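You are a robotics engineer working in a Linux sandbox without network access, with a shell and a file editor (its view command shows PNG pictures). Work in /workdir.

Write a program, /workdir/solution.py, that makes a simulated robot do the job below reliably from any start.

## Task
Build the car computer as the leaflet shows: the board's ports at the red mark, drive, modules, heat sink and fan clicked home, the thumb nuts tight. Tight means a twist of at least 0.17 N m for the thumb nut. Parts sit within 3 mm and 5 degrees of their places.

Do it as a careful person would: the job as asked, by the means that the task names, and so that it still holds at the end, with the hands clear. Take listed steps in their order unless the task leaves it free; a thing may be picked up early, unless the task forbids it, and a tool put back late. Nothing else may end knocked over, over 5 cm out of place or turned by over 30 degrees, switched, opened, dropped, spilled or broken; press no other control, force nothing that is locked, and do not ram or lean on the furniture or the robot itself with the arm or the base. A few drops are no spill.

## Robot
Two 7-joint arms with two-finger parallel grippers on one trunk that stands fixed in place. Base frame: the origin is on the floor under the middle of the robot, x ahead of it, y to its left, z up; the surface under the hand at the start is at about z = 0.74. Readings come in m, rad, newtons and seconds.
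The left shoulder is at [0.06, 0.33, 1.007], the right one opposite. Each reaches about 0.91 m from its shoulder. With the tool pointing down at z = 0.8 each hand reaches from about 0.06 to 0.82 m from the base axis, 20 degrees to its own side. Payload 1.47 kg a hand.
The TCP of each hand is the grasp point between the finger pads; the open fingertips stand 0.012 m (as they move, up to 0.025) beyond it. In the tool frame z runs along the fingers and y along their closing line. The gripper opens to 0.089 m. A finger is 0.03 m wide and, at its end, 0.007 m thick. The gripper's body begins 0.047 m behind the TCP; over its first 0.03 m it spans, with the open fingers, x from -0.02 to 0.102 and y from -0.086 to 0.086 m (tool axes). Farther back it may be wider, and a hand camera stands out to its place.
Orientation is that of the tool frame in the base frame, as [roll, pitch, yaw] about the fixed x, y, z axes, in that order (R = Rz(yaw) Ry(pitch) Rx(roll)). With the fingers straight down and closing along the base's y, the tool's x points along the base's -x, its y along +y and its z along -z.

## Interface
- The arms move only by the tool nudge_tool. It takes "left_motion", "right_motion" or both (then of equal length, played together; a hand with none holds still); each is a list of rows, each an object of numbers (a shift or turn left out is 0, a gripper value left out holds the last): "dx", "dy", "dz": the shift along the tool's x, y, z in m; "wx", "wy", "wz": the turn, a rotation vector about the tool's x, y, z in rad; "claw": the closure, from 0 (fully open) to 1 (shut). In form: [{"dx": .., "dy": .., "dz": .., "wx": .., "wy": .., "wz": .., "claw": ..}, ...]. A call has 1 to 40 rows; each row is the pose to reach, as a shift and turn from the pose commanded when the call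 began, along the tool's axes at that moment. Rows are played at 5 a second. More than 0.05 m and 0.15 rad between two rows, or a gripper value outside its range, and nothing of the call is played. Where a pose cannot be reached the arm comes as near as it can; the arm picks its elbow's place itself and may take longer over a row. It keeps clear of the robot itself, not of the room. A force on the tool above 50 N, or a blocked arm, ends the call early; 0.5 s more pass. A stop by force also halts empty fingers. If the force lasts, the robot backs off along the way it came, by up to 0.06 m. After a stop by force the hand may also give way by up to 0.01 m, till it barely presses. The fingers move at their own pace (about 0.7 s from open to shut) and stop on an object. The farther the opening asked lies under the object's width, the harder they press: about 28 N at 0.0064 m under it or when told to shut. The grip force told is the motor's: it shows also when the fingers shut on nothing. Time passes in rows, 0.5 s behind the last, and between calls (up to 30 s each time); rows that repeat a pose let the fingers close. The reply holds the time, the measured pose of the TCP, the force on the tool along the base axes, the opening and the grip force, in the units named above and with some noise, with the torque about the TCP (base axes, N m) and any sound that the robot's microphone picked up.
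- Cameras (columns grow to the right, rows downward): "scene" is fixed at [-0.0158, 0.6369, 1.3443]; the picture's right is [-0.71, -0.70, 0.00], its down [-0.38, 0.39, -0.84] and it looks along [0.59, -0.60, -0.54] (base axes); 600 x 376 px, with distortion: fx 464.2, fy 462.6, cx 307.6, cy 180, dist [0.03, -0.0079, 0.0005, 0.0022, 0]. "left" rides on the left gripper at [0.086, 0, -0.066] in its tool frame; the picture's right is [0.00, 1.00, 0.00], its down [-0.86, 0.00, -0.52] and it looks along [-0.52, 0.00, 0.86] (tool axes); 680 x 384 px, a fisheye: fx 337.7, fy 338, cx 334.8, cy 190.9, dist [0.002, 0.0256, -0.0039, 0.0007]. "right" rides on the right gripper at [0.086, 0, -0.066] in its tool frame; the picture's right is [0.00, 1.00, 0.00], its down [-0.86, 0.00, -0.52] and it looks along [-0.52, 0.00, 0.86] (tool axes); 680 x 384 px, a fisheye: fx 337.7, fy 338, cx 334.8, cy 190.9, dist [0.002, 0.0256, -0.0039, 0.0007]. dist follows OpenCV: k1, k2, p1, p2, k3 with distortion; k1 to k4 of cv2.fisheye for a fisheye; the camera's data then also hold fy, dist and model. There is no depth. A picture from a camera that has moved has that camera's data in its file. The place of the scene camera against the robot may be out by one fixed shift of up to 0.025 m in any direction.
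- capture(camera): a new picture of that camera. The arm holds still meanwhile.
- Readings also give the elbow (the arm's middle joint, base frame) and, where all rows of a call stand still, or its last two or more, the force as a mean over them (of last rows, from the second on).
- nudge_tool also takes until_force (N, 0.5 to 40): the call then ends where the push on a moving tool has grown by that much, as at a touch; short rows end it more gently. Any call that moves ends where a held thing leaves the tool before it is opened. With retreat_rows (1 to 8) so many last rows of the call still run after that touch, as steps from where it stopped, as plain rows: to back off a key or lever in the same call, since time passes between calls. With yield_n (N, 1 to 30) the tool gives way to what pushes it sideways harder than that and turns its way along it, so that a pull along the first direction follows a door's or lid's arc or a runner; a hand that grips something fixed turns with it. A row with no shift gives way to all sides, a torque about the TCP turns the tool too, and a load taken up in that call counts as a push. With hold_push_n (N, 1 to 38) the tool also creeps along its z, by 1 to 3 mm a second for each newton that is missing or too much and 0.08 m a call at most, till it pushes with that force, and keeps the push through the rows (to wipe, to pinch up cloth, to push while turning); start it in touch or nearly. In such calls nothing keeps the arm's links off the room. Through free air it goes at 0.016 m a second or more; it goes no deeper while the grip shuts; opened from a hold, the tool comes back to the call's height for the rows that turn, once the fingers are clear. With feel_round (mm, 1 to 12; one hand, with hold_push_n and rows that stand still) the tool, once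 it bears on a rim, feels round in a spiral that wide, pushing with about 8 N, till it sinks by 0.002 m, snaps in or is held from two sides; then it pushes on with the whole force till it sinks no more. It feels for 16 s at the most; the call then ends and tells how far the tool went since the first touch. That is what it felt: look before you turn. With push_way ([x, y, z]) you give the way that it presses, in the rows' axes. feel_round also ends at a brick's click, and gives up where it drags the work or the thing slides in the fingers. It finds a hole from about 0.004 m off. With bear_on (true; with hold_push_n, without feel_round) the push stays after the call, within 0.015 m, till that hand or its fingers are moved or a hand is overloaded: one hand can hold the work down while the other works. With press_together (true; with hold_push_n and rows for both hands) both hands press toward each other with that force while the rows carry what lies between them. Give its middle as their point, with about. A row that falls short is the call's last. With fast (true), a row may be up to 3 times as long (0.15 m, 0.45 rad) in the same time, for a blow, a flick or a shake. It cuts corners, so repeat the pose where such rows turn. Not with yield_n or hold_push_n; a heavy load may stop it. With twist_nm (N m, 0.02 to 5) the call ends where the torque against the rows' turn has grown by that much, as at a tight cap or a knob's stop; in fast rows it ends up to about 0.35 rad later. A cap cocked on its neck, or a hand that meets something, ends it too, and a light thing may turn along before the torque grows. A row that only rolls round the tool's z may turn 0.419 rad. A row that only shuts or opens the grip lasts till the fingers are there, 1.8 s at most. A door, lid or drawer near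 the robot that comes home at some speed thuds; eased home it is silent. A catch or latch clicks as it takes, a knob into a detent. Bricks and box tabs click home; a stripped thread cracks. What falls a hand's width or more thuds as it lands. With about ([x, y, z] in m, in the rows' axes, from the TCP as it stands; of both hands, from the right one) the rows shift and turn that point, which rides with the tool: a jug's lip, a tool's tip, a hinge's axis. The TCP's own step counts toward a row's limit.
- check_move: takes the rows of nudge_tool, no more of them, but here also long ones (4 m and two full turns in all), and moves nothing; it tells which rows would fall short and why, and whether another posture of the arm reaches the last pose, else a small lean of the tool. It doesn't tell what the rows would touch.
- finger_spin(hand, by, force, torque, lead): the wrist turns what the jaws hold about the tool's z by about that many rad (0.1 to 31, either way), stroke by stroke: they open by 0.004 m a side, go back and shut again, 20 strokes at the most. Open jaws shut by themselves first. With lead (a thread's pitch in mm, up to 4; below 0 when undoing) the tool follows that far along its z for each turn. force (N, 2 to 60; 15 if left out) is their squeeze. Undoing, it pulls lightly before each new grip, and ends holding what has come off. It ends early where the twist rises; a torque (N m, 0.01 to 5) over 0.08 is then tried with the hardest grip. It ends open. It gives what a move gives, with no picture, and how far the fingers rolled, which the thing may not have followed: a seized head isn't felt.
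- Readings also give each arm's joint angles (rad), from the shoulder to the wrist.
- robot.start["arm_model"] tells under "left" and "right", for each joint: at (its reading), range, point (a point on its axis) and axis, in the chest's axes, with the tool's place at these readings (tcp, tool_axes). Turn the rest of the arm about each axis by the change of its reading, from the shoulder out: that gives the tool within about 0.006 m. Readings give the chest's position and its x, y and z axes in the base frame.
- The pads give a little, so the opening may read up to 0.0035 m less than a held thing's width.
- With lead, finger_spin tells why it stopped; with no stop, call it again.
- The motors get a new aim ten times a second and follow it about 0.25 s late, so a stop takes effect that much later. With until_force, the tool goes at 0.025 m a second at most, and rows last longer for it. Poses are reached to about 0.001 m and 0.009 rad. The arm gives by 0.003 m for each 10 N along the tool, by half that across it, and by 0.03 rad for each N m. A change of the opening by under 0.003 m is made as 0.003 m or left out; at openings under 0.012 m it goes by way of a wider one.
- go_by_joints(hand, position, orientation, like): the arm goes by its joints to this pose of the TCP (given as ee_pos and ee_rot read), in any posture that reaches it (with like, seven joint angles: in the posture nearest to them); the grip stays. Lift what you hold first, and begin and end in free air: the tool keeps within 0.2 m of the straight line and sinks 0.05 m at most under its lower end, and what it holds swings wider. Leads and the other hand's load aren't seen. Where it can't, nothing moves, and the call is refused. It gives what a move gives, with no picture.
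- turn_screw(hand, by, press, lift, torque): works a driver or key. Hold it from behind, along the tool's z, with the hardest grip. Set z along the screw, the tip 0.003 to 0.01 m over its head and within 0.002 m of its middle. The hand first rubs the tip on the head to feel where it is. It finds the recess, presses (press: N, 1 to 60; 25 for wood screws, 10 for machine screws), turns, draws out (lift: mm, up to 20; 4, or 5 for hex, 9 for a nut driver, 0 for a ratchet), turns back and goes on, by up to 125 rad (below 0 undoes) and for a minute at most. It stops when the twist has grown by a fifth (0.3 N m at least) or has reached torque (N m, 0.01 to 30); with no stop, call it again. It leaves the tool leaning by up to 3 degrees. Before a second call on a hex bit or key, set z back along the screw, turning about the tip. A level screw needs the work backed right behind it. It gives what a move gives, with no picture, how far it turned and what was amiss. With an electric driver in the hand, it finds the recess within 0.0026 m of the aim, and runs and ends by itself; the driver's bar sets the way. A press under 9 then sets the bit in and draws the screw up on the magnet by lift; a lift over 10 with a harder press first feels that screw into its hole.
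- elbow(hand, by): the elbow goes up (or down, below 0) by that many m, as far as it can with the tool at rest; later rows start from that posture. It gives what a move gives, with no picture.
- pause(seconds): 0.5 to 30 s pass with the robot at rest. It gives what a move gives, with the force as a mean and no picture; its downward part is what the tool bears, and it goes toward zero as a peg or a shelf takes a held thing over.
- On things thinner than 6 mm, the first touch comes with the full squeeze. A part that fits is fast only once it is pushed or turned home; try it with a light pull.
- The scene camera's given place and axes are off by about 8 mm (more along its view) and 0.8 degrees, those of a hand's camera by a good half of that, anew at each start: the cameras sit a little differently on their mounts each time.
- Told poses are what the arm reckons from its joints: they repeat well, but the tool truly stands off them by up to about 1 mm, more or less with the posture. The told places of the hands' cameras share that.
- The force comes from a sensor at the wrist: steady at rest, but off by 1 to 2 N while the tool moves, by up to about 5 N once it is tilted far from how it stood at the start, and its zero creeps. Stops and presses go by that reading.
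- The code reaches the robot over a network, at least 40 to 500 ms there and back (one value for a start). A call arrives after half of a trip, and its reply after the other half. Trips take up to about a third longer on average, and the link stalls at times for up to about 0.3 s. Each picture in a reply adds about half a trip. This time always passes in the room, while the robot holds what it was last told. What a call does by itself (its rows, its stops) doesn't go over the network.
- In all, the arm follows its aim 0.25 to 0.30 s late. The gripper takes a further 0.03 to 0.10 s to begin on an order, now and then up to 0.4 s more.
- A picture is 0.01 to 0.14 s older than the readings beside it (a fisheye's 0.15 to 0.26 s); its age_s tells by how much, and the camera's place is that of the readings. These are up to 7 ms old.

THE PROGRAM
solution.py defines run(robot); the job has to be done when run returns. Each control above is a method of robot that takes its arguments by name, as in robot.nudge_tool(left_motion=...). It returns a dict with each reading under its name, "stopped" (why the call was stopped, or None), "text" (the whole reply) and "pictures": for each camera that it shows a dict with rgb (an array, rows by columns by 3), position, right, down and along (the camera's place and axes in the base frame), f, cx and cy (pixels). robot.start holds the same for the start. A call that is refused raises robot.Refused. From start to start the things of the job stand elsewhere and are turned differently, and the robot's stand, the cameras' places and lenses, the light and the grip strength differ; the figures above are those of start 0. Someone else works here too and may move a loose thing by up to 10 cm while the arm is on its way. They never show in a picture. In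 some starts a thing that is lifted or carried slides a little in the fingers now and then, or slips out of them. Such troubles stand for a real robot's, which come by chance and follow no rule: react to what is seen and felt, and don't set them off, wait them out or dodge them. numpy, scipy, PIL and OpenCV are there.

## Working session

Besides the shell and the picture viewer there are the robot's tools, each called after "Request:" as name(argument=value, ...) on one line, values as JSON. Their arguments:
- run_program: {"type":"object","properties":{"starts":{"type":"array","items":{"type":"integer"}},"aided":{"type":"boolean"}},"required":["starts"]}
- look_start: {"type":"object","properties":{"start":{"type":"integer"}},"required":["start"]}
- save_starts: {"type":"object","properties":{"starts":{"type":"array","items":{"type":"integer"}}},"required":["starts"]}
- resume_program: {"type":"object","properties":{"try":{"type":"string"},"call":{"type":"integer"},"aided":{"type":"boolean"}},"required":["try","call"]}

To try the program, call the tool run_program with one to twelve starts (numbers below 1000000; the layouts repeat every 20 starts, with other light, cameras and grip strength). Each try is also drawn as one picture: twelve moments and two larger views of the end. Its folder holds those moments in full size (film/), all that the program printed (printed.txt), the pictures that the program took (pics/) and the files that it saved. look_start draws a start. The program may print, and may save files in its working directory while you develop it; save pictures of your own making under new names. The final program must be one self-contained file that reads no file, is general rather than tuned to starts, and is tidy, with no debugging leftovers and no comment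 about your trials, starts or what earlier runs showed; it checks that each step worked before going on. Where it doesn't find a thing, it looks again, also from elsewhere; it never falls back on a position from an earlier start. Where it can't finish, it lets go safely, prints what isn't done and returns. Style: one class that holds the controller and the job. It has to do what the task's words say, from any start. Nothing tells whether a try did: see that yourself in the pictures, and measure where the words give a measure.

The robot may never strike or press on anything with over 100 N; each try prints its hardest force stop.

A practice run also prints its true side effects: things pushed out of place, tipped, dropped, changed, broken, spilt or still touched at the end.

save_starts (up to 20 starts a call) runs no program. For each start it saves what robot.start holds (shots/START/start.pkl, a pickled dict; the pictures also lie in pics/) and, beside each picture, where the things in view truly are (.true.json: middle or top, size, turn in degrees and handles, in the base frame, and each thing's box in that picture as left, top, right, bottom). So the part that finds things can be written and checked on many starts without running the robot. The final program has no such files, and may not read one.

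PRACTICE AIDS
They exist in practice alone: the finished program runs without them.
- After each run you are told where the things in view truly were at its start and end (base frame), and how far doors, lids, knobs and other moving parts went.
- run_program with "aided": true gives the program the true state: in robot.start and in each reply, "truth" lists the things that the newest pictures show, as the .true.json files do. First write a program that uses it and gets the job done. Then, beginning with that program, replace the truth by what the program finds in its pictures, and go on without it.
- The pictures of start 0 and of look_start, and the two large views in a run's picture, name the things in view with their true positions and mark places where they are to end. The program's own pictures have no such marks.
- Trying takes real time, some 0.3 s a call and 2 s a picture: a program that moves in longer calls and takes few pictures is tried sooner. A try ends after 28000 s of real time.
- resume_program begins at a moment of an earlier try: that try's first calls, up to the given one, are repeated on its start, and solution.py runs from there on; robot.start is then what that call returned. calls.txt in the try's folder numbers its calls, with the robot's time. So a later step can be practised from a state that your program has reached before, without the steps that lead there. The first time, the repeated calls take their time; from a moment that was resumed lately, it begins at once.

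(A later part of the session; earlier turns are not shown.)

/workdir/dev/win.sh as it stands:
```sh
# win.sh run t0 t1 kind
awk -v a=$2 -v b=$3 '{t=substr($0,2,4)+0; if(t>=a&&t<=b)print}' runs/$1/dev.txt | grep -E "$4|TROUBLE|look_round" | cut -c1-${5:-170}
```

Request:
run_program(starts=[110,104,103,106,116,109,114,117], aided=true)

```text
start 110: the program ran to its end; ended at 774 s after 449 calls; force stops 0; side effects: none; picture: runs/025_start110/film.png
truly, at the start (base frame, m): computer chassis middle [0.482, 0.092, 0.784], turned -169.0 degrees; main board middle [0.622, 0.419, 0.768], turned -114.0 degrees; clear cover middle [0.607, -0.098, 0.764], turned -6.0 degrees; red spacer middle [0.464, -0.042, 0.746], turned 3.0 degrees; red spacer middle [0.479, -0.125, 0.769], turned -42.0 degrees; red spacer middle [0.483, -0.199, 0.769], turned -88.0 degrees; red spacer middle [0.462, -0.277, 0.769], turned 58.0 degrees; disk drive middle [0.476, 0.423, 0.753], turned -40.0 degrees; heat sink middle [0.45, 0.339, 0.757], turned -90.0 degrees; cooling fan middle [0.473, 0.262, 0.754], turned -144.0 degrees; memory module middle [0.6, 0.275, 0.763], turned -90.0 degrees; power module middle [0.523, 0.27, 0.764], turned -90.0 degrees; thumb nut middle [0.38, -0.077, 0.751], turned -115.0 degrees; thumb nut middle [0.423, -0.149, 0.755], turned -88.0 degrees; thumb nut middle [0.385, -0.209, 0.75], turned -14.0 degrees; thumb nut middle [0.345, -0.266, 0.747], turned -97.0 degrees
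truly, at the end (base frame, m): computer chassis middle [0.482, 0.092, 0.784], turned -169.0 degrees; main board middle [0.482, 0.093, 0.778], turned -169.0 degrees; clear cover middle [0.607, -0.098, 0.764], turned -6.0 degrees; red spacer middle [0.464, -0.042, 0.746], turned 3.0 degrees; red spacer middle [0.479, -0.125, 0.769], turned -42.0 degrees; red spacer middle [0.483, -0.199, 0.769], turned -88.0 degrees; red spacer middle [0.462, -0.277, 0.769], turned 58.0 degrees; heat sink middle [0.5, 0.093, 0.782], turned -169.0 degrees; cooling fan middle [0.5, 0.093, 0.794], turned -79.0 degrees; memory module middle [0.448, 0.086, 0.789], turned -169.0 degrees; power module middle [0.478, 0.137, 0.787], turned 12.0 degrees; thumb nut middle [0.38, -0.077, 0.751], turned -115.0 degrees; thumb nut middle [0.423, -0.149, 0.755], turned -88.0 degrees; thumb nut middle [0.385, -0.209, 0.75], turned -14.0 degrees; thumb nut middle [0.345, -0.266, 0.747], turned -97.0 degrees; large parts board middle [0.525, 0.35, 0.748], turned -90.0 degrees
The computer is built.

start 104: the program ran to its end; ended at 1160 s after 634 calls; force stops 0; side effects: cc fan on the floor; picture: runs/025_start104/film.png
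truly, at the start (base frame, m): computer chassis middle [0.586, 0.026, 0.784], turned -89.0 degrees; main board middle [0.711, 0.373, 0.767], turned -176.0 degrees; clear cover middle [0.724, -0.16, 0.765], turned 91.0 degrees; red spacer middle [0.631, -0.137, 0.769], turned -175.0 degrees; red spacer middle [0.577, -0.093, 0.746], turned -174.0 degrees; red spacer middle [0.579, -0.209, 0.769], turned 105.0 degrees; red spacer middle [0.556, -0.362, 0.761], turned 54.0 degrees; disk drive middle [0.551, 0.399, 0.753], turned -49.0 degrees; heat sink middle [0.572, 0.291, 0.757], turned 5.0 degrees; cooling fan middle [0.545, 0.195, 0.754], turned -90.0 degrees; memory module middle [0.695, 0.21, 0.763], turned -90.0 degrees; power module middle [0.638, 0.215, 0.764], turned -89.0 degrees; thumb nut middle [0.526, -0.128, 0.755], turned 138.0 degrees; thumb nut middle [0.522, -0.199, 0.755], turned -90.0 degrees; thumb nut middle [0.456, -0.27, 0.747], turned 154.0 degrees; thumb nut middle [0.614, -0.349, 0.747], turned -125.0 degrees
truly, at the end (base frame, m): computer chassis middle [0.585, 0.023, 0.784], turned -89.0 degrees; main board middle [0.593, 0.025, 0.797], turned -89.0 degrees; clear cover middle [0.724, -0.16, 0.765], turned 91.0 degrees; red spacer middle [0.631, -0.137, 0.769], turned -175.0 degrees; red spacer middle [0.577, -0.093, 0.746], turned -174.0 degrees; red spacer middle [0.579, -0.209, 0.769], turned 105.0 degrees; red spacer middle [0.556, -0.362, 0.761], turned 54.0 degrees; heat sink middle [0.571, 0.29, 0.757], turned 5.0 degrees; cooling fan middle [0.295, 0.453, 0.006], turned -79.0 degrees; memory module middle [0.588, 0.03, 0.795], turned 88.0 degrees; power module middle [0.549, 0.034, 0.802], turned -89.0 degrees; thumb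 nut middle [0.526, -0.128, 0.755], turned 138.0 degrees; thumb nut middle [0.522, -0.199, 0.755], turned -90.0 degrees; thumb nut middle [0.456, -0.27, 0.747], turned 154.0 degrees; thumb nut middle [0.614, -0.349, 0.747], turned -125.0 degrees; spacer board middle [0.62, -0.225, 0.748], turned -90.0 degrees
The computer is built.

start 103: the program ran to its end; ended at 1261 s after 602 calls; force stops 0; side effects: none; picture: runs/025_start103/film.png
truly, at the start (base frame, m): computer chassis middle [0.65, 0.045, 0.784], turned 9.0 degrees; main board middle [0.732, 0.381, 0.766], turned -83.0 degrees; clear cover middle [0.709, -0.133, 0.767], turned -3.0 degrees; red spacer middle [0.581, -0.104, 0.769], turned -90.0 degrees; red spacer middle [0.581, -0.156, 0.769], turned -90.0 degrees; red spacer middle [0.57, -0.196, 0.769], turned 146.0 degrees; red spacer middle [0.473, -0.187, 0.761], turned -100.0 degrees; disk drive middle [0.555, 0.457, 0.753], turned 149.0 degrees; heat sink middle [0.555, 0.328, 0.757], turned -84.0 degrees; cooling fan middle [0.563, 0.248, 0.754], turned -84.0 degrees; memory module middle [0.71, 0.278, 0.763], turned -84.0 degrees; power module middle [0.608, 0.31, 0.753], turned -108.0 degrees; thumb nut middle [0.521, -0.09, 0.755], turned 25.0 degrees; thumb nut middle [0.523, -0.156, 0.755], turned -90.0 degrees; thumb nut middle [0.541, -0.26, 0.755], turned -104.0 degrees; thumb nut middle [0.448, -0.298, 0.747], turned 115.0 degrees
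truly, at the end (base frame, m): computer chassis middle [0.613, 0.054, 0.784], turned 9.0 degrees; main board middle [0.613, 0.055, 0.778], turned 9.0 degrees; clear cover middle [0.709, -0.133, 0.767], turned -3.0 degrees; red spacer middle [0.581, -0.104, 0.769], turned -90.0 degrees; red spacer middle [0.581, -0.156, 0.769], turned -90.0 degrees; red spacer middle [0.57, -0.196, 0.769], turned 146.0 degrees; red spacer middle [0.473, -0.187, 0.761], turned -100.0 degrees; heat sink middle [0.595, 0.055, 0.782], turned -171.0 degrees; cooling fan middle [0.595, 0.055, 0.794], turned -81.0 degrees; memory module middle [0.649, 0.061, 0.786], turned -172.0 degrees; power module middle [0.615, 0.011, 0.787], turned -172.0 degrees; thumb nut middle [0.521, -0.09, 0.755], turned 25.0 degrees; thumb nut middle [0.523, -0.156, 0.755], turned -90.0 degrees; thumb nut middle [0.541, -0.26, 0.755], turned -104.0 degrees; thumb nut middle [0.448, -0.298, 0.747], turned 115.0 degrees
The computer is built.

start 106: the program ran to its end; ended at 928 s after 532 calls; force stops 1, the hardest at 50 N; side effects: none; picture: runs/025_start106/film.png
truly, at the start (base frame, m): computer chassis middle [0.697, 0.066, 0.784], turned 112.0 degrees; main board middle [0.737, 0.422, 0.766], turned -72.0 degrees; clear cover middle [0.735, -0.175, 0.768], turned -90.0 degrees; red spacer middle [0.637, -0.168, 0.769], turned -24.0 degrees; red spacer middle [0.672, -0.083, 0.769], turned -62.0 degrees; red spacer middle [0.609, -0.086, 0.769], turned -96.0 degrees; red spacer middle [0.499, -0.19, 0.761], turned -39.0 degrees; disk drive middle [0.614, 0.437, 0.753], turned -83.0 degrees; heat sink middle [0.601, 0.34, 0.757], turned -89.0 degrees; cooling fan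 middle [0.602, 0.26, 0.754], turned -89.0 degrees; memory module middle [0.752, 0.278, 0.763], turned -89.0 degrees; power module middle [0.675, 0.272, 0.764], turned -89.0 degrees; thumb nut middle [0.556, -0.066, 0.755], turned 92.0 degrees; thumb nut middle [0.556, -0.15, 0.755], turned -107.0 degrees; thumb nut middle [0.497, -0.286, 0.747], turned 174.0 degrees; thumb nut middle [0.573, -0.293, 0.751], turned 12.0 degrees
truly, at the end (base frame, m): computer chassis middle [0.632, 0.085, 0.784], turned 114.0 degrees; main board middle [0.631, 0.085, 0.778], turned 114.0 degrees; clear cover middle [0.735, -0.175, 0.768], turned -90.0 degrees; red spacer middle [0.637, -0.168, 0.769], turned -24.0 degrees; red spacer middle [0.672, -0.083, 0.769], turned -62.0 degrees; red spacer middle [0.609, -0.086, 0.769], turned -96.0 degrees; red spacer middle [0.499, -0.19, 0.761], turned -39.0 degrees; heat sink middle [0.636, 0.067, 0.782], turned -66.0 degrees; cooling fan middle [0.636, 0.067, 0.794], turned -156.0 degrees; memory module middle [0.617, 0.117, 0.788], turned -66.0 degrees; power module middle [0.674, 0.098, 0.787], turned -66.0 degrees; thumb nut middle [0.556, -0.066, 0.755], turned 92.0 degrees; thumb nut middle [0.556, -0.15, 0.755], turned -107.0 degrees; thumb nut middle [0.497, -0.286, 0.747], turned 174.0 degrees; thumb nut middle [0.573, -0.293, 0.751], turned 12.0 degrees
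The computer is built.

start 116: the program ran to its end; ended at 1640 s after 818 calls; force stops 2, the hardest at 50 N; side effects: none; picture: runs/025_start116/film.png
truly, at the start (base frame, m): computer chassis middle [0.679, 0.066, 0.784], turned -170.0 degrees; main board middle [0.745, 0.388, 0.766], turned -89.0 degrees; clear cover middle [0.751, -0.184, 0.768], turned -70.0 degrees; red spacer middle [0.696, -0.057, 0.761], turned 28.0 degrees; red spacer middle [0.608, -0.055, 0.761], turned 3.0 degrees; red spacer middle [0.618, -0.163, 0.769], turned -174.0 degrees; red spacer middle [0.503, -0.264, 0.761], turned -51.0 degrees; disk drive middle [0.635, 0.438, 0.753], turned 75.0 degrees; heat sink middle [0.611, 0.326, 0.757], turned -89.0 degrees; cooling fan middle [0.612, 0.246, 0.754], turned -89.0 degrees; memory module middle [0.762, 0.263, 0.763], turned -89.0 degrees; power module middle [0.685, 0.257, 0.764], turned -89.0 degrees; thumb nut middle [0.558, -0.128, 0.755], turned 1.0 degrees; thumb nut middle [0.532, -0.183, 0.749], turned 7.0 degrees; thumb nut middle [0.645, -0.238, 0.755], turned -2.0 degrees; thumb nut middle [0.484, -0.188, 0.747], turned 69.0 degrees
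truly, at the end (base frame, m): computer chassis middle [0.63, 0.093, 0.784], turned -170.0 degrees; main board middle [0.629, 0.094, 0.778], turned -170.0 degrees; clear cover middle [0.751, -0.184, 0.768], turned -70.0 degrees; red spacer middle [0.696, -0.057, 0.761], turned 28.0 degrees; red spacer middle [0.608, -0.055, 0.761], turned 3.0 degrees; red spacer middle [0.618, -0.163, 0.769], turned -174.0 degrees; red spacer middle [0.503, -0.264, 0.761], turned -51.0 degrees; heat sink middle [0.647, 0.094, 0.782], turned -171.0 degrees; cooling fan middle [0.647, 0.094, 0.794], turned -81.0 degrees; memory module middle [0.595, 0.09, 0.78], turned -8.0 degrees; power module middle [0.627, 0.138, 0.787], turned 10.0 degrees; thumb nut middle [0.558, -0.128, 0.755], turned 1.0 degrees; thumb nut middle [0.532, -0.183, 0.749], turned 7.0 degrees; thumb nut middle [0.645, -0.238, 0.755], turned -2.0 degrees; thumb nut middle [0.484, -0.188, 0.747], turned 69.0 degrees
The computer is built.

start 109: the program ran to its end; ended at 743 s after 437 calls; force stops 0; side effects: none; picture: runs/025_start109/film.png
truly, at the start (base frame, m): computer chassis middle [0.634, -0.033, 0.784], turned -84.0 degrees; main board middle [0.74, 0.276, 0.766], turned -76.0 degrees; clear cover middle [0.697, -0.243, 0.768], turned -121.0 degrees; red spacer middle [0.586, -0.176, 0.769], turned -126.0 degrees; red spacer middle [0.577, -0.229, 0.769], turned 132.0 degrees; red spacer middle [0.584, -0.3, 0.769], turned -92.0 degrees; red spacer middle [0.579, -0.413, 0.746], turned 178.0 degrees; disk drive middle [0.561, 0.332, 0.753], turned -93.0 degrees; heat sink middle [0.556, 0.234, 0.757], turned -93.0 degrees; cooling fan middle [0.552, 0.154,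 0.754], turned -93.0 degrees; memory module middle [0.702, 0.161, 0.763], turned -93.0 degrees; power module middle [0.625, 0.16, 0.764], turned -93.0 degrees; thumb nut middle [0.51, -0.175, 0.755], turned -173.0 degrees; thumb nut middle [0.505, -0.278, 0.755], turned -2.0 degrees; thumb nut middle [0.437, -0.289, 0.747], turned -49.0 degrees; thumb nut middle [0.457, -0.359, 0.747], turned -149.0 degrees
truly, at the end (base frame, m): computer chassis middle [0.616, -0.024, 0.784], turned -84.0 degrees; main board middle [0.616, -0.023, 0.778], turned -84.0 degrees; clear cover middle [0.697, -0.243, 0.768], turned -121.0 degrees; red spacer middle [0.586, -0.176, 0.769], turned -126.0 degrees; red spacer middle [0.577, -0.229, 0.769], turned 132.0 degrees; red spacer middle [0.584, -0.3, 0.769], turned -92.0 degrees; red spacer middle [0.579, -0.413, 0.746], turned 178.0 degrees; heat sink middle [0.617, -0.005, 0.782], turned -83.0 degrees; cooling fan middle [0.617, -0.005, 0.794], turned -83.0 degrees; memory module middle [0.62, -0.059, 0.786], turned -84.0 degrees; power module middle [0.572, -0.023, 0.787], turned -84.0 degrees; thumb nut middle [0.51, -0.175, 0.755], turned -173.0 degrees; thumb nut middle [0.505, -0.278, 0.755], turned -2.0 degrees; thumb nut middle [0.437, -0.289, 0.747], turned -49.0 degrees; thumb nut middle [0.457, -0.359, 0.747], turned -149.0 degrees; spacer board middle [0.625, -0.275, 0.748], turned -92.0 degrees
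The computer is built.

start 114: the program ran to its end; ended at 637 s after 373 calls; force stops 1, the hardest at 50 N; side effects: none; picture: runs/025_start114/film.png
truly, at the start (base frame, m): computer chassis middle [0.652, 0.019, 0.784], turned -95.0 degrees; main board middle [0.718, 0.372, 0.766], turned 144.0 degrees; clear cover middle [0.697, -0.188, 0.768], turned -10.0 degrees; red spacer middle [0.569, -0.088, 0.746], turned -16.0 degrees; red spacer middle [0.58, -0.199, 0.769], turned -90.0 degrees; red spacer middle [0.57, -0.232, 0.769], turned 29.0 degrees; red spacer middle [0.46, -0.314, 0.746], turned -77.0 degrees; disk drive middle [0.545, 0.373, 0.753], turned -90.0 degrees; heat sink middle [0.545, 0.275, 0.757], turned -90.0 degrees; cooling fan middle [0.545, 0.195, 0.754], turned -90.0 degrees; memory module middle [0.695, 0.21, 0.763], turned -90.0 degrees; power module middle [0.625, 0.255, 0.753], turned -18.0 degrees; thumb nut middle [0.481, -0.129, 0.75], turned 161.0 degrees; thumb nut middle [0.522, -0.199, 0.755], turned -90.0 degrees; thumb nut middle [0.546, -0.28, 0.755], turned -178.0 degrees; thumb nut middle [0.446, -0.275, 0.747], turned -97.0 degrees
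truly, at the end (base frame, m): computer chassis middle [0.652, 0.019, 0.784], turned -95.0 degrees; main board middle [0.652, 0.018, 0.778], turned -95.0 degrees; clear cover middle [0.697, -0.188, 0.768], turned -10.0 degrees; red spacer middle [0.569, -0.088, 0.746], turned -16.0 degrees; red spacer middle [0.58, -0.199, 0.769], turned -90.0 degrees; red spacer middle [0.57, -0.232, 0.769], turned 29.0 degrees; red spacer middle [0.46, -0.314, 0.746], turned -77.0 degrees; heat sink middle [0.656, 0.036, 0.782], turned -95.0 degrees; cooling fan middle [0.656, 0.036, 0.794], turned -95.0 degrees; memory module middle [0.649, -0.019, 0.786], turned -95.0 degrees; power module middle [0.609, 0.027, 0.787], turned -95.0 degrees; thumb nut middle [0.481, -0.129, 0.75], turned 161.0 degrees; thumb nut middle [0.522, -0.199, 0.755], turned -90.0 degrees; thumb nut middle [0.546, -0.28, 0.755], turned -178.0 degrees; thumb nut middle [0.446, -0.275, 0.747], turned -97.0 degrees; spacer board middle [0.62, -0.225, 0.748], turned -90.0 degrees
The computer is built.

start 117: the program ran to its end; ended at 855 s after 419 calls; force stops 1, the hardest at 50 N; side effects: none; picture: runs/025_start117/film.png
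truly, at the start (base frame, m): computer chassis middle [0.589, 0.075, 0.784], turned 177.0 degrees; main board middle [0.749, 0.415, 0.764], turned 156.0 degrees; clear cover middle [0.685, -0.175, 0.768], turned -90.0 degrees; red spacer middle [0.585, -0.07, 0.769], turned 179.0 degrees; red spacer middle [0.646, -0.07, 0.769], turned -112.0 degrees; red spacer middle [0.58, -0.201, 0.769], turned -90.0 degrees; red spacer middle [0.501, -0.235, 0.769], turned 12.0 degrees; disk drive middle [0.604, 0.427, 0.753], turned -83.0 degrees; heat sink middle [0.609, 0.338, 0.757], turned 83.0 degrees; cooling fan middle [0.544, 0.264, 0.754], turned -95.0 degrees; memory module middle [0.695, 0.265, 0.763], turned -95.0 degrees; power module middle [0.618, 0.267, 0.764], turned -95.0 degrees; thumb nut middle [0.522, -0.097, 0.755], turned -90.0 degrees; thumb nut middle [0.498, -0.144, 0.755], turned -89.0 degrees; thumb nut middle [0.522, -0.201, 0.755], turned -90.0 degrees; thumb nut middle [0.44, -0.228, 0.747], turned -111.0 degrees
truly, at the end (base frame, m): computer chassis middle [0.585, 0.075, 0.784], turned 177.0 degrees; main board middle [0.584, 0.076, 0.778], turned 178.0 degrees; clear cover middle [0.685, -0.175, 0.768], turned -90.0 degrees; red spacer middle [0.585, -0.07, 0.769], turned 179.0 degrees; red spacer middle [0.646, -0.07, 0.769], turned -112.0 degrees; red spacer middle [0.58, -0.201, 0.769], turned -90.0 degrees; red spacer middle [0.501, -0.235, 0.769], turned 12.0 degrees; heat sink middle [0.602, 0.072, 0.782], turned -2.0 degrees; cooling fan middle [0.602, 0.072, 0.794], turned -92.0 degrees; memory module middle [0.559, 0.078, 0.778], turned -2.0 degrees; power module middle [0.591, 0.12, 0.787], turned -2.0 degrees; thumb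 nut middle [0.522, -0.097, 0.755], turned -90.0 degrees; thumb nut middle [0.498, -0.144, 0.755], turned -89.0 degrees; thumb nut middle [0.522, -0.201, 0.755], turned -90.0 degrees; thumb nut middle [0.44, -0.228, 0.747], turned -111.0 degrees
The computer is built.
```

```bash
cd /workdir; cat > dev/cl.sh <<'E'
# cl.sh run t0 t1 regex width : log window without the 'stops so far' noise
awk -v a=$2 -v b=$3 '{t=substr($0,2,4)+0; if(t>=a&&t<=b)print}' runs/$1/dev.txt | sed -E 's/( \| )?stops so far: [0-9]+, the hardest at [0-9]+ N//' | grep -vE '! [0-9]+ (nudge_tool|go_by_joints|finger_spin) *$' | grep -E "$4|TROUBLE|SKIP|CRASH" | cut -c1-${5:-150}
E
for n in 110 104 103 106 116 109 114 117; do echo "--- $n"; bash dev/cl.sh 025_start$n 0 3000 "TOP [a-z]* slant|heard|limit" 120 | grep -v findTOP | head -32; done
```

```text
--- 110
[ 140] TROUBLE  the drive has slipped out of the fingers
[ 220]     ! 130 nudge_tool heard: snap
[ 344] TOP power slant 0
[ 353]     ! 218 nudge_tool heard: snap
[ 420] TOP memory slant 0
[ 435] TROUBLE  the memory does not click home
[ 468] TROUBLE  the memory is not where it was
[ 506] TROUBLE  there is no way to bring the memory to its place
[ 561] TROUBLE  there is no way to bring the memory to its place
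[ 609] TROUBLE  the memory is not where it was
[ 609] SKIP memory
[ 678] TOP sink slant 0
[ 688]     ! 394 nudge_tool heard: snap
[ 754] TOP fan slant 0
[ 763]     ! 445 nudge_tool heard: snap
--- 104
[ 166] TOP drive slant 0
[ 176]     ! 99 nudge_tool heard: snap
[ 305] TOP power slant 0
[ 314]     ! 190 nudge_tool heard: snap
[ 380] TOP memory slant 0
[ 396] TROUBLE  the memory does not click home
[ 464] TROUBLE  the board is not where it was
[ 502] TROUBLE  the board is not where it was
[ 543] TROUBLE  the hand has met something on its way
[ 584] TROUBLE  the board is not where it was
[ 584] SKIP memory
[ 635] TROUBLE  the board is not where it was
[ 680] TROUBLE  the board is not where it was
[ 725] TROUBLE  the board is not where it was
[ 818] TROUBLE  the board is not where it was
[ 862] TROUBLE  the board is not where it was
[ 862] SKIP sink
[ 918] TROUBLE  the board is not where it was
[ 959] TROUBLE  the board is not where it was
[ 970]     ! 541 go_by_joints heard: thud | stopped (left hand): the held thing left the tool; the commanded pose is now
[ 970] TROUBLE in recover stopped (left hand): the held thing left the tool; the commanded pose is now the measured one
[1001] TROUBLE  the fan has slipped out of the fingers
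[1152] TROUBLE  no fan is to be seen
[1152] SKIP fan
--- 103
[ 220] TROUBLE  the drive has slipped out of the fingers
[ 311]     ! 148 nudge_tool heard: snap
[ 451] TROUBLE  the power has slipped out of the fingers
[ 636]     ! 303 nudge_tool the left tool went since the first touch: [0.0003, 0.0001, -0.0056] | heard: snap | stopped 
[ 719] TOP memory slant 0
[ 737] TROUBLE  the memory does not click home
[ 776] TROUBLE  the memory is not where it was
[ 821] TROUBLE  the memory is not where it was
[1056]     ! 496 nudge_tool heard: snap
[1146] TOP sink slant 0
[1158]     ! 549 nudge_tool heard: snap
[1235] TOP fan slant 1
[1247]     ! 596 nudge_tool heard: snap
--- 106
[ 197] TOP drive slant 1
[ 206]     ! 123 nudge_tool heard: snap
[ 320] TOP power slant 0
[ 328]     ! 211 nudge_tool heard: snap
[ 388] TOP memory slant 0
[ 403] TROUBLE  the memory does not click home
[ 432] TROUBLE  the memory is not where it was
[ 608] TROUBLE  no memory is to be seen
[ 723] TROUBLE  the memory is not where it was
[ 760] TROUBLE  the memory is not where it was
[ 760] SKIP memory
[ 834] TOP sink slant 0
[ 842]     ! 476 nudge_tool heard: snap | stopped in row 4 (left hand): the force on the tool passed its limit at 50 N (
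[ 907] TOP fan slant 0
[ 917]     ! 526 nudge_tool heard: snap
--- 116
[ 222] TOP drive slant 1
[ 232]     ! 125 nudge_tool heard: snap
[ 355] TOP power slant 0
[ 364]     ! 207 nudge_tool heard: snap
[ 436] TOP memory slant 1
[ 452] TROUBLE  the memory does not click home
[ 488] TROUBLE  the memory is not where it was
[ 677] TROUBLE  no memory is to be seen
[ 764] TROUBLE  the memory is not where it was
[ 804] TROUBLE  there is no way to bring the memory to its place
[ 804] SKIP memory
[ 889] TOP sink slant 1
[ 895]     ! 454 nudge_tool  | stopped in row 4 (left hand): the force on the tool passed its limit at 50 N (the reading
[ 897]     ! 455 nudge_tool  | stopped in row 6 (left hand): the force on the tool passed its limit at 50 N (the reading
[ 903] TROUBLE  the sink does not click home
[1171] TROUBLE  the sink does not go in
[1339] TOP sink slant 3
[1343] TROUBLE  the hand has met something on its way
[1381] TROUBLE  the sink is not where it was
[1549] TROUBLE  no sink is to be seen
[1549] SKIP sink
[1617] TOP fan slant 1
[1627]     ! 812 nudge_tool heard: snap, snap
--- 109
[ 222] TOP drive slant 1
[ 232]     ! 131 nudge_tool heard: snap
[ 363] TOP power slant 1
[ 372]     ! 220 nudge_tool heard: snap
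[ 437] TOP memory slant 1
[ 453] TROUBLE  the memory does not click home
[ 497] TROUBLE  the memory is not where it was
[ 577]     ! 328 nudge_tool the right tool went since the first touch: [0.0012, 0.0004, -0.0058] | heard: snap | stopped
[ 645] TOP sink slant 0
[ 655]     ! 380 nudge_tool heard: snap
[ 720] TOP fan slant 0
[ 730]     ! 431 nudge_tool heard: snap
--- 114
[ 172] TOP drive slant 0
[ 182]     ! 97 nudge_tool heard: snap
[ 386] TOP power slant 1
[ 398]     ! 224 nudge_tool heard: snap
[ 464] TOP memory slant 1
[ 473]     ! 273 nudge_tool heard: snap
[ 540] TOP sink slant 0
[ 550]     ! 320 nudge_tool heard: snap
[ 551]     ! 321 nudge_tool  | stopped in row 3 (left hand): the force on the tool passed its limit at 50 N (the reading
[ 614] TOP fan slant 0
[ 625]     ! 367 nudge_tool heard: snap
--- 117
[ 184] TOP drive slant 1
[ 195]     ! 96 nudge_tool heard: snap
[ 336] TOP power slant 1
[ 346]     ! 180 nudge_tool heard: snap
[ 422] TOP memory slant 0
[ 433]     ! 228 nudge_tool  | stopped in row 9 (left hand): the force on the tool passed its limit at 50 N (the reading
[ 440] TROUBLE  the memory does not click home
[ 480] TROUBLE  the memory is not where it was
[ 579] TROUBLE  there is no way to bring the memory to its place
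[ 620] TROUBLE  there is no way to bring the memory to its place
[ 663] TROUBLE  the memory is not where it was
[ 663] SKIP memory
[ 742] TOP sink slant 0
[ 752]     ! 362 nudge_tool heard: snap
[ 830] TOP fan slant 0
[ 841]     ! 413 nudge_tool heard: snap
```

```bash
cd /workdir && wc -l src/*.py && cat dev/mk.sh
```

```text
  210 src/a_head.py
  118 src/b_shapes.py
   35 src/c2_hand.py
   40 src/c_parts.py
  145 src/d_sight.py
  109 src/e2_grips.py
  294 src/e_find.py
  204 src/f1_move.py
  192 src/f2_see.py
  107 src/f3_plan.py
  301 src/f4_job.py
    4 src/g_run.py
 1759 total
#!/bin/bash
# usage: mk.sh [tail files]  -> solution.py   (default tail: src/g_run.py)
cd /workdir; cat src/a_head.py src/b_shapes.py src/c_parts.py src/c2_hand.py src/d_sight.py src/e_find.py src/e2_grips.py src/f1_move.py src/f2_see.py src/f3_plan.py src/f4_job.py "${@:-src/g_run.py}" > solution.py; python3 -m py_compile solution.py
```

```bash
cd /workdir && cat src/f4_job.py
```

```text
    # ------------------------------------------------------------ handling

    def take(self, plan, views):
        """Close the fingers on a thing that the views show, after a last look from right over it."""
        hand, thing, grip = plan.hand, plan.thing, plan.grip
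        self.tried.append(grip.start @ grip.hold)
        self.sound = ""
        self.travel(hand, shift(z=0.02) @ grip.start @ grip.hold @ shift(z=-HOVER))
        self.jaws(hand, plan.take.opening)
        self.approach(hand, grip.start @ grip.hold @ shift(z=-HOVER))
        view, blockers, spread = self.shoot(hand), self.obstacles(thing, self.room), [0.001] * 3 + [0.01] * 3
        last = fit(thing.shape, grip.start, [view], spread, (4, 3, 2), blockers)
        if last.match < 0.35 and last.count > 15:
            raise RuntimeError(f"the {thing.kind} has been moved")
        place = fit(thing.shape, grip.start, views + [view], spread, (3, 2, 2), blockers).pose
        self.settle(hand, place @ grip.hold @ shift(z=-HOVER))
        self.approach(hand, place @ grip.hold)
        self.jaws(hand, 0)
        if abs(self.opening(hand) - grip.width + 0.0005) > min(0.003, grip.width / 2):
            self.jaws(hand, plan.take.opening)
            raise RuntimeError(f"the fingers have missed the {thing.kind}")
        # The pads bring the faces square to them and midway between them.
        at = invert(self.tool(hand)) @ place
        middle, across = carry(at, grip.middle), at[:3, :3] @ grip.hold[:3, 1]
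        thing.at = shift(*middle * [1, 0, 1]) @ swing(across, np.array([0, 1.0, 0])) @ shift(*-middle) @ at
        thing.holder, thing.grip, grip.at = hand, grip, thing.at

    def pick_up(self, plan, views):
        self.take(plan, views)
        stopped = self.move(plan.hand, shift(z=0.03) @ self.tool(plan.hand), 0.01, until_force=15)
        if stopped:
            raise RuntimeError(stopped)

    def let_go(self, hand, opening):
        """Open the fingers and draw them back."""
        thing = self.held(hand)
        self.put(thing, self.place_of(thing), None)
        self.jaws(hand, opening)
        self.move(hand, self.tool(hand) @ shift(z=-HOVER), 0.015)

    def put_down(self, hand, leave):
        """Stand the load on the table or a mat."""
        load = self.held(hand)
        self.travel(hand, shift(z=0.03) @ leave.place @ invert(load.at))
        self.measure_load(self.shoot(hand), load)
        if not self.move(hand, shift(z=0.005) @ leave.place @ invert(load.at), 0.005, until_force=6):
            self.touch_down(hand, 0.012)
        self.let_go(hand, leave.opening)
        load.at = leave.place

    def put_aside(self, hand):
        """Leave the load where it was taken, or else at a free place."""
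        load = self.held(hand)
        leave = (self.stance(hand, load, load.grip, [load.grip.start])
                 or self.stance(hand, load, load.grip, self.free_places(load, np.eye(4), hand)))
        if not leave:
            raise RuntimeError(f"there is no room to put the {load.kind} down")
        self.put_down(hand, leave)

    def slide(self, thing, goals):
        """Slide the chassis, held by itself or by its cover, to the first of the goals for that thing that a hand can reach."""
        plan = next(filter(None, (self.plan(thing, [goal], (0.05, 0.05)) for goal in goals)), None)
        if plan:
            way = (plan.leave.place - thing.at)[:3, 3] * [1, 1, 0]
            self.take(plan, [])
            try:
                self.move(plan.hand, shift(*way) @ self.tool(plan.hand), 0.005)
            finally:
                self.let_go(plan.hand, plan.leave.opening)
            self.drawn += way
        return plan

    def off_seat(self, thing, base, seat):
        """Where a part is, counted from its seat."""
        return (invert(self.place_of(base) @ seat) @ self.place_of(thing))[:3, 3]

    def feed(self, hand, base, seat, enough):
        """Lower the load onto its posts, circling where it catches, till it is low enough; tell how high it has stayed."""
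        load, circles = self.held(hand), 0
        height = self.off_seat(load, base, seat)[2]
        while height > enough:
            self.touch_down(hand, height + 0.002)
            before, height = height, self.off_seat(load, base, seat)[2]
            circles = 1 if height < before - 0.008 else circles + 1
            if height < enough or circles > 3:
                break
            self.push(hand, 2.5, 0.0007 * circles)
            height = self.off_seat(load, base, seat)[2]
        return height

    def press_in(self, hand, base, seat, rim, feel):
        """Press the load into its seat, after feeling for that if asked; tell whether it has clicked or gone in deep."""
        load = self.held(hand)
        if not self.sound:
            self.touch_down(hand, self.off_seat(load, base, seat)[2] + 0.004)
        if feel and not self.sound:
            self.play(hand, [{}] * 3, hold_push_n=26, feel_round=2, push_way=(-UP @ self.tool(hand)[:3, :3]).tolist())
        if not self.sound and np.hypot(*self.off_seat(load, base, seat)[:2]) < 0.003:
            self.press(hand)
        off = self.off_seat(load, base, seat)
        return bool(self.sound) or np.hypot(*off[:2]) < 0.0015 and off[2] < rim - 0.004

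    def press_on_top(self, hand, thing):
        """Press a part that stands in its seat home with the tips of the shut fingers."""
        top = self.middle_of(thing) + thing.shape.half[2] * UP
        self.jaws(hand, 0)
        self.approach(hand, pose(top + 0.01 * UP, self.tool(hand)[:3, :3]) @ shift(z=-tip_length(0)))
        self.touch_down(hand, 0.016)
        self.press(hand)
        self.move(hand, shift(z=HOVER) @ self.tool(hand), 0.015)
        if self.sound != "snap":
            raise RuntimeError(f"the {thing.kind} does not click home")

    def set_in(self, hand, base, seat, rim):
        """Bring the load over its seat and make it go in; where it won't, try a little to each side."""
        load, entered = self.held(hand), rim - min(0.006, rim / 6)

        def over(height):
            return self.place_of(base) @ seat @ shift(z=height) @ invert(load.at)

        self.travel(hand, over(OVER_POSTS - (self.place_of(base) @ seat)[2, 3]))
        for attempt, aside in enumerate([CROSS[0], *2 * CROSS]):
            self.aim(hand, base)
            if not self.move(hand, over(rim + 0.006), 0.01, until_force=6):
                self.aim(hand, base)
                self.settle(hand, over(rim + 0.0025) @ shift(*aside))
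            if self.off_seat(load, base, seat)[2] > rim + 0.02:
                raise RuntimeError(f"something is in the {load.kind}'s way")
            if load.kind in CLICKING and base not in self.mats:
                if self.press_in(hand, base, seat, rim, attempt > 0 or load.kind in MODULES):
                    return
            elif self.feed(hand, base, seat, entered if load.kind == "nut" else 0.002) < entered:
                return
            rise = max(rim - self.off_seat(load, base, seat)[2], 0) + 0.008
            self.move(hand, shift(z=rise) @ self.tool(hand), 0.005, yield_n=2)
        self.put_aside(hand)
        raise RuntimeError(f"the {load.kind} does not go in")

    def tighten(self, hand):
        """Spin the nut down and leave it; tell whether it has become tight."""
        nut = self.held(hand)
        self.push(hand, 3)
        self.put(nut, self.place_of(nut), None)
        spins = (self.call("finger_spin", hand=hand, by=31, lead=1.0, torque=NUT_TORQUE) for _ in range(4))
        stopped = next(filter(None, spins), "")
        self.move(hand, shift(z=HOVER) @ self.tool(hand), 0.015)
        return "torque" in stopped

    def is_down(self, hand, thing, base, seat):
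        """Look whether a part that the hand has left on the posts has come down to its seat."""
        view, home = self.shoot(hand), self.place_of(base) @ seat
        blockers = [(other.shape, self.place_of(other)) for other in self.mounted() if other.kind != "cover"]
        heights = np.arange(0, max(self.off_seat(thing, base, seat)[2], 0) + 0.006, 0.004)
        result = max((fit(thing.shape, home @ shift(z=height), [view], [0.0005, 0.0005, 0.004, 0.02, 0.02, 0.02], (5, 3, 2, 2), blockers)
                      for height in heights), key=lambda result: result.match)
        if result.match < 0.35:
            raise RuntimeError(f"the {thing.kind} has not stayed on its post")
        thing.at = result.pose
        return self.off_seat(thing, base, seat)[2] < (0.006 if thing.kind == "spacer" else 0.0035)

    # ------------------------------------------------------------ the job

    def candidates(self, kind):
        """The loose parts of a kind, those near the chassis first; the table is searched if none is known."""
        right, left, middle = (self.middle_of(thing) for thing in (*self.mats, self.chassis))
        likely = [right, middle, left] if kind in ("spacer", "cover", "nut") else [left, middle, right]
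        for point in likely + [left + [0, 0.27, 0], right + [0.1, -0.1, 0], left + [0.15, 0.1, 0]]:
            if not self.loose([kind]):
                self.look_round(point, 0.26 if point is middle else 0.33)
        if not self.loose([kind]):
            raise RuntimeError(f"no {kind} is to be seen")
        return sorted(self.loose([kind]), key=lambda thing: np.linalg.norm((thing.at - self.chassis.at)[:2, 3]))

    def goals(self, kind, base, seat):
        return [goal for goal in alike(kind, self.place_of(base) @ seat) if tilt(goal) < 1]

    def fetch(self, kind, base, seat, failures):
        """Get a part into a hand that can set it in, after standing it up or handing it over if need be; give the plan."""
        slants = 0.5, 0.05 if kind == "nut" else 0.45
        for hand in filter(self.held, HANDS):
            load = self.held(hand)
            ends = [goal for goal in self.goals(kind, base, seat) if slant(goal @ load.grip.hold) < slants[1]]
            leave = failures % 3 and self.stance(hand, load, load.grip, ends)
            if leave:
                return SimpleNamespace(hand=hand, thing=load, grip=load.grip, leave=leave)
            self.put_aside(hand)
        if self.slide(self.chassis, self.chassis_goals()):
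            self.look_round(self.middle_of(self.chassis))
        things = self.candidates(kind)
        goals = self.goals(kind, base, seat)
        things = things[failures // 2 % len(things):] + things[:failures // 2 % len(things)]
        thing = next((thing for thing in things if len(things) == 1 or self.plan(thing, goals, slants)), things[0])
        for _ in range(4):
            thing, views = self.inspect(thing)
            plan = self.plan(thing, goals, slants)
            if plan:
                self.pick_up(plan, views)
                return plan
            relay = self.plan_relay(thing, self.best_reach(goals[0][:3, 3])[1])
            if not relay:
                break
            self.pick_up(relay, views)
            if kind == "memory" and tilt(relay.leave.place) < 0.1:
                self.set_in(relay.hand, self.mats[-1], invert(self.mats[-1].at) @ relay.leave.place, 0.008)
                self.let_go(relay.hand, relay.leave.opening)
            else:
                self.put_down(relay.hand, relay.leave)
        raise RuntimeError(f"there is no way to bring the {kind} to its place")

    def mount(self, kind, base, seat, rim, failures):
        """Build a part in, unless it has fallen in with a click; one that hangs on its post is taken again and helped down."""
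        self.aims = {kind: [self.place_of(base) @ seat @ shift(z=rim)]}
        for thing in self.loose([kind]) if self.sound == "snap" and kind in CLICKING else ():
            if np.linalg.norm(self.off_seat(thing, base, seat)) < 0.004:
                thing.holder, thing.at = base, seat
                return
        plan = self.fetch(kind, base, seat, failures)
        hand, thing, seat = plan.hand, plan.thing, invert(self.place_of(base)) @ plan.leave.place
        self.set_in(hand, base, seat, rim)
        for again in range(4):
            if again:
                plan.grip.start, plan.take = thing.at, plan.leave
                self.take(plan, [])
                self.feed(hand, base, seat, 0.002)
            if kind == "nut":
                home = self.tighten(hand) & self.is_down(hand, thing, base, seat)
            else:
                self.let_go(hand, plan.leave.opening)
                if kind in CLICKING and self.sound != "snap":
                    self.press_on_top(hand, thing)
                home = kind in CLICKING or self.is_down(hand, thing, base, seat)
            if home:
                thing.holder, thing.at = base, seat
                return
        raise RuntimeError(f"the {kind} does not go home")

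    def put_back(self):
        """Slide the finished computer back to where its chassis stood."""
        if np.linalg.norm(self.drawn) > 0.02:
            cover = next(thing for thing in self.things if thing.kind == "cover")
            seat = cover.at
            self.put(cover, self.place_of(cover), None)
            try:
                if not self.slide(cover, [shift(*-part * self.drawn) @ cover.at for part in (1, 0.8, 0.6)]):
                    raise RuntimeError("there is no way to slide the chassis back")
            finally:
                self.chassis.at = on_table(cover.at @ invert(seat))
                cover.holder, cover.at = self.chassis, seat

    def recover(self):
        """Get the hands up after a step has failed, and see how things lie there now."""
        busy = [(hand, self.tool(hand)[:3, 3]) for hand in HANDS if not self.is_parked(hand)]
        for hand, _ in busy:
            load = self.held(hand)
            if load and self.opening(hand) < load.grip.width / 2:
                self.things.remove(load)
            up = raised(self.arms[hand], self.tool(hand), TABLE + 0.16)
            if self.move(hand, up, 0.015, until_force=15):
                self.move(hand, up, 0.015, until_force=15)
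            if slant(up) > 0.5:
                self.move(hand, pose(up[:3, 3] + 0.04 * UP, (swing(up[:3, 2], -UP) @ up)[:3, :3]))
        for _, where in busy if len(self.mats) == 2 else ():
            self.look_round(where)

    def persist(self, action):
        """Try something till it works, a few times at the most; the action is told how often it has failed."""
        for failures in range(8):
            try:
                if failures:
                    self.recover()
                return action(failures)
            except RuntimeError as trouble:
                print("Trouble:", trouble)
        raise RuntimeError("a step keeps failing")

    def stand_down(self, hand):
        """Empty a hand, if need be right where it is, and take it out of the way."""
        with contextlib.suppress(RuntimeError):
            if self.held(hand):
                self.put_aside(hand)
        with contextlib.suppress(RuntimeError):
            if self.held(hand):
                self.touch_down(hand, self.tool(hand)[2, 3] - TABLE)
                self.let_go(hand, self.opening(hand) + 0.008)
        with contextlib.suppress(RuntimeError):
            self.park(hand)

    def build(self):
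        left = [step[0] for step in STEPS] + ["putting the chassis back"]
        try:
            self.persist(lambda _: self.get_to_know())
            for kind, onto, seat, rim in STEPS:
                base = next(thing for thing in self.things if thing.kind == onto)
                self.persist(functools.partial(self.mount, kind, base, shift(*np.array(seat) * MM), rim * MM))
                left.pop(0)
            self.persist(lambda _: self.put_back())
            print("The computer is built.")
        except RuntimeError as trouble:
            print(f"Giving up, as {trouble}. Not done:", ", ".join(left))
        for hand in sorted(HANDS, key=self.is_parked):
            self.stand_down(hand)
```

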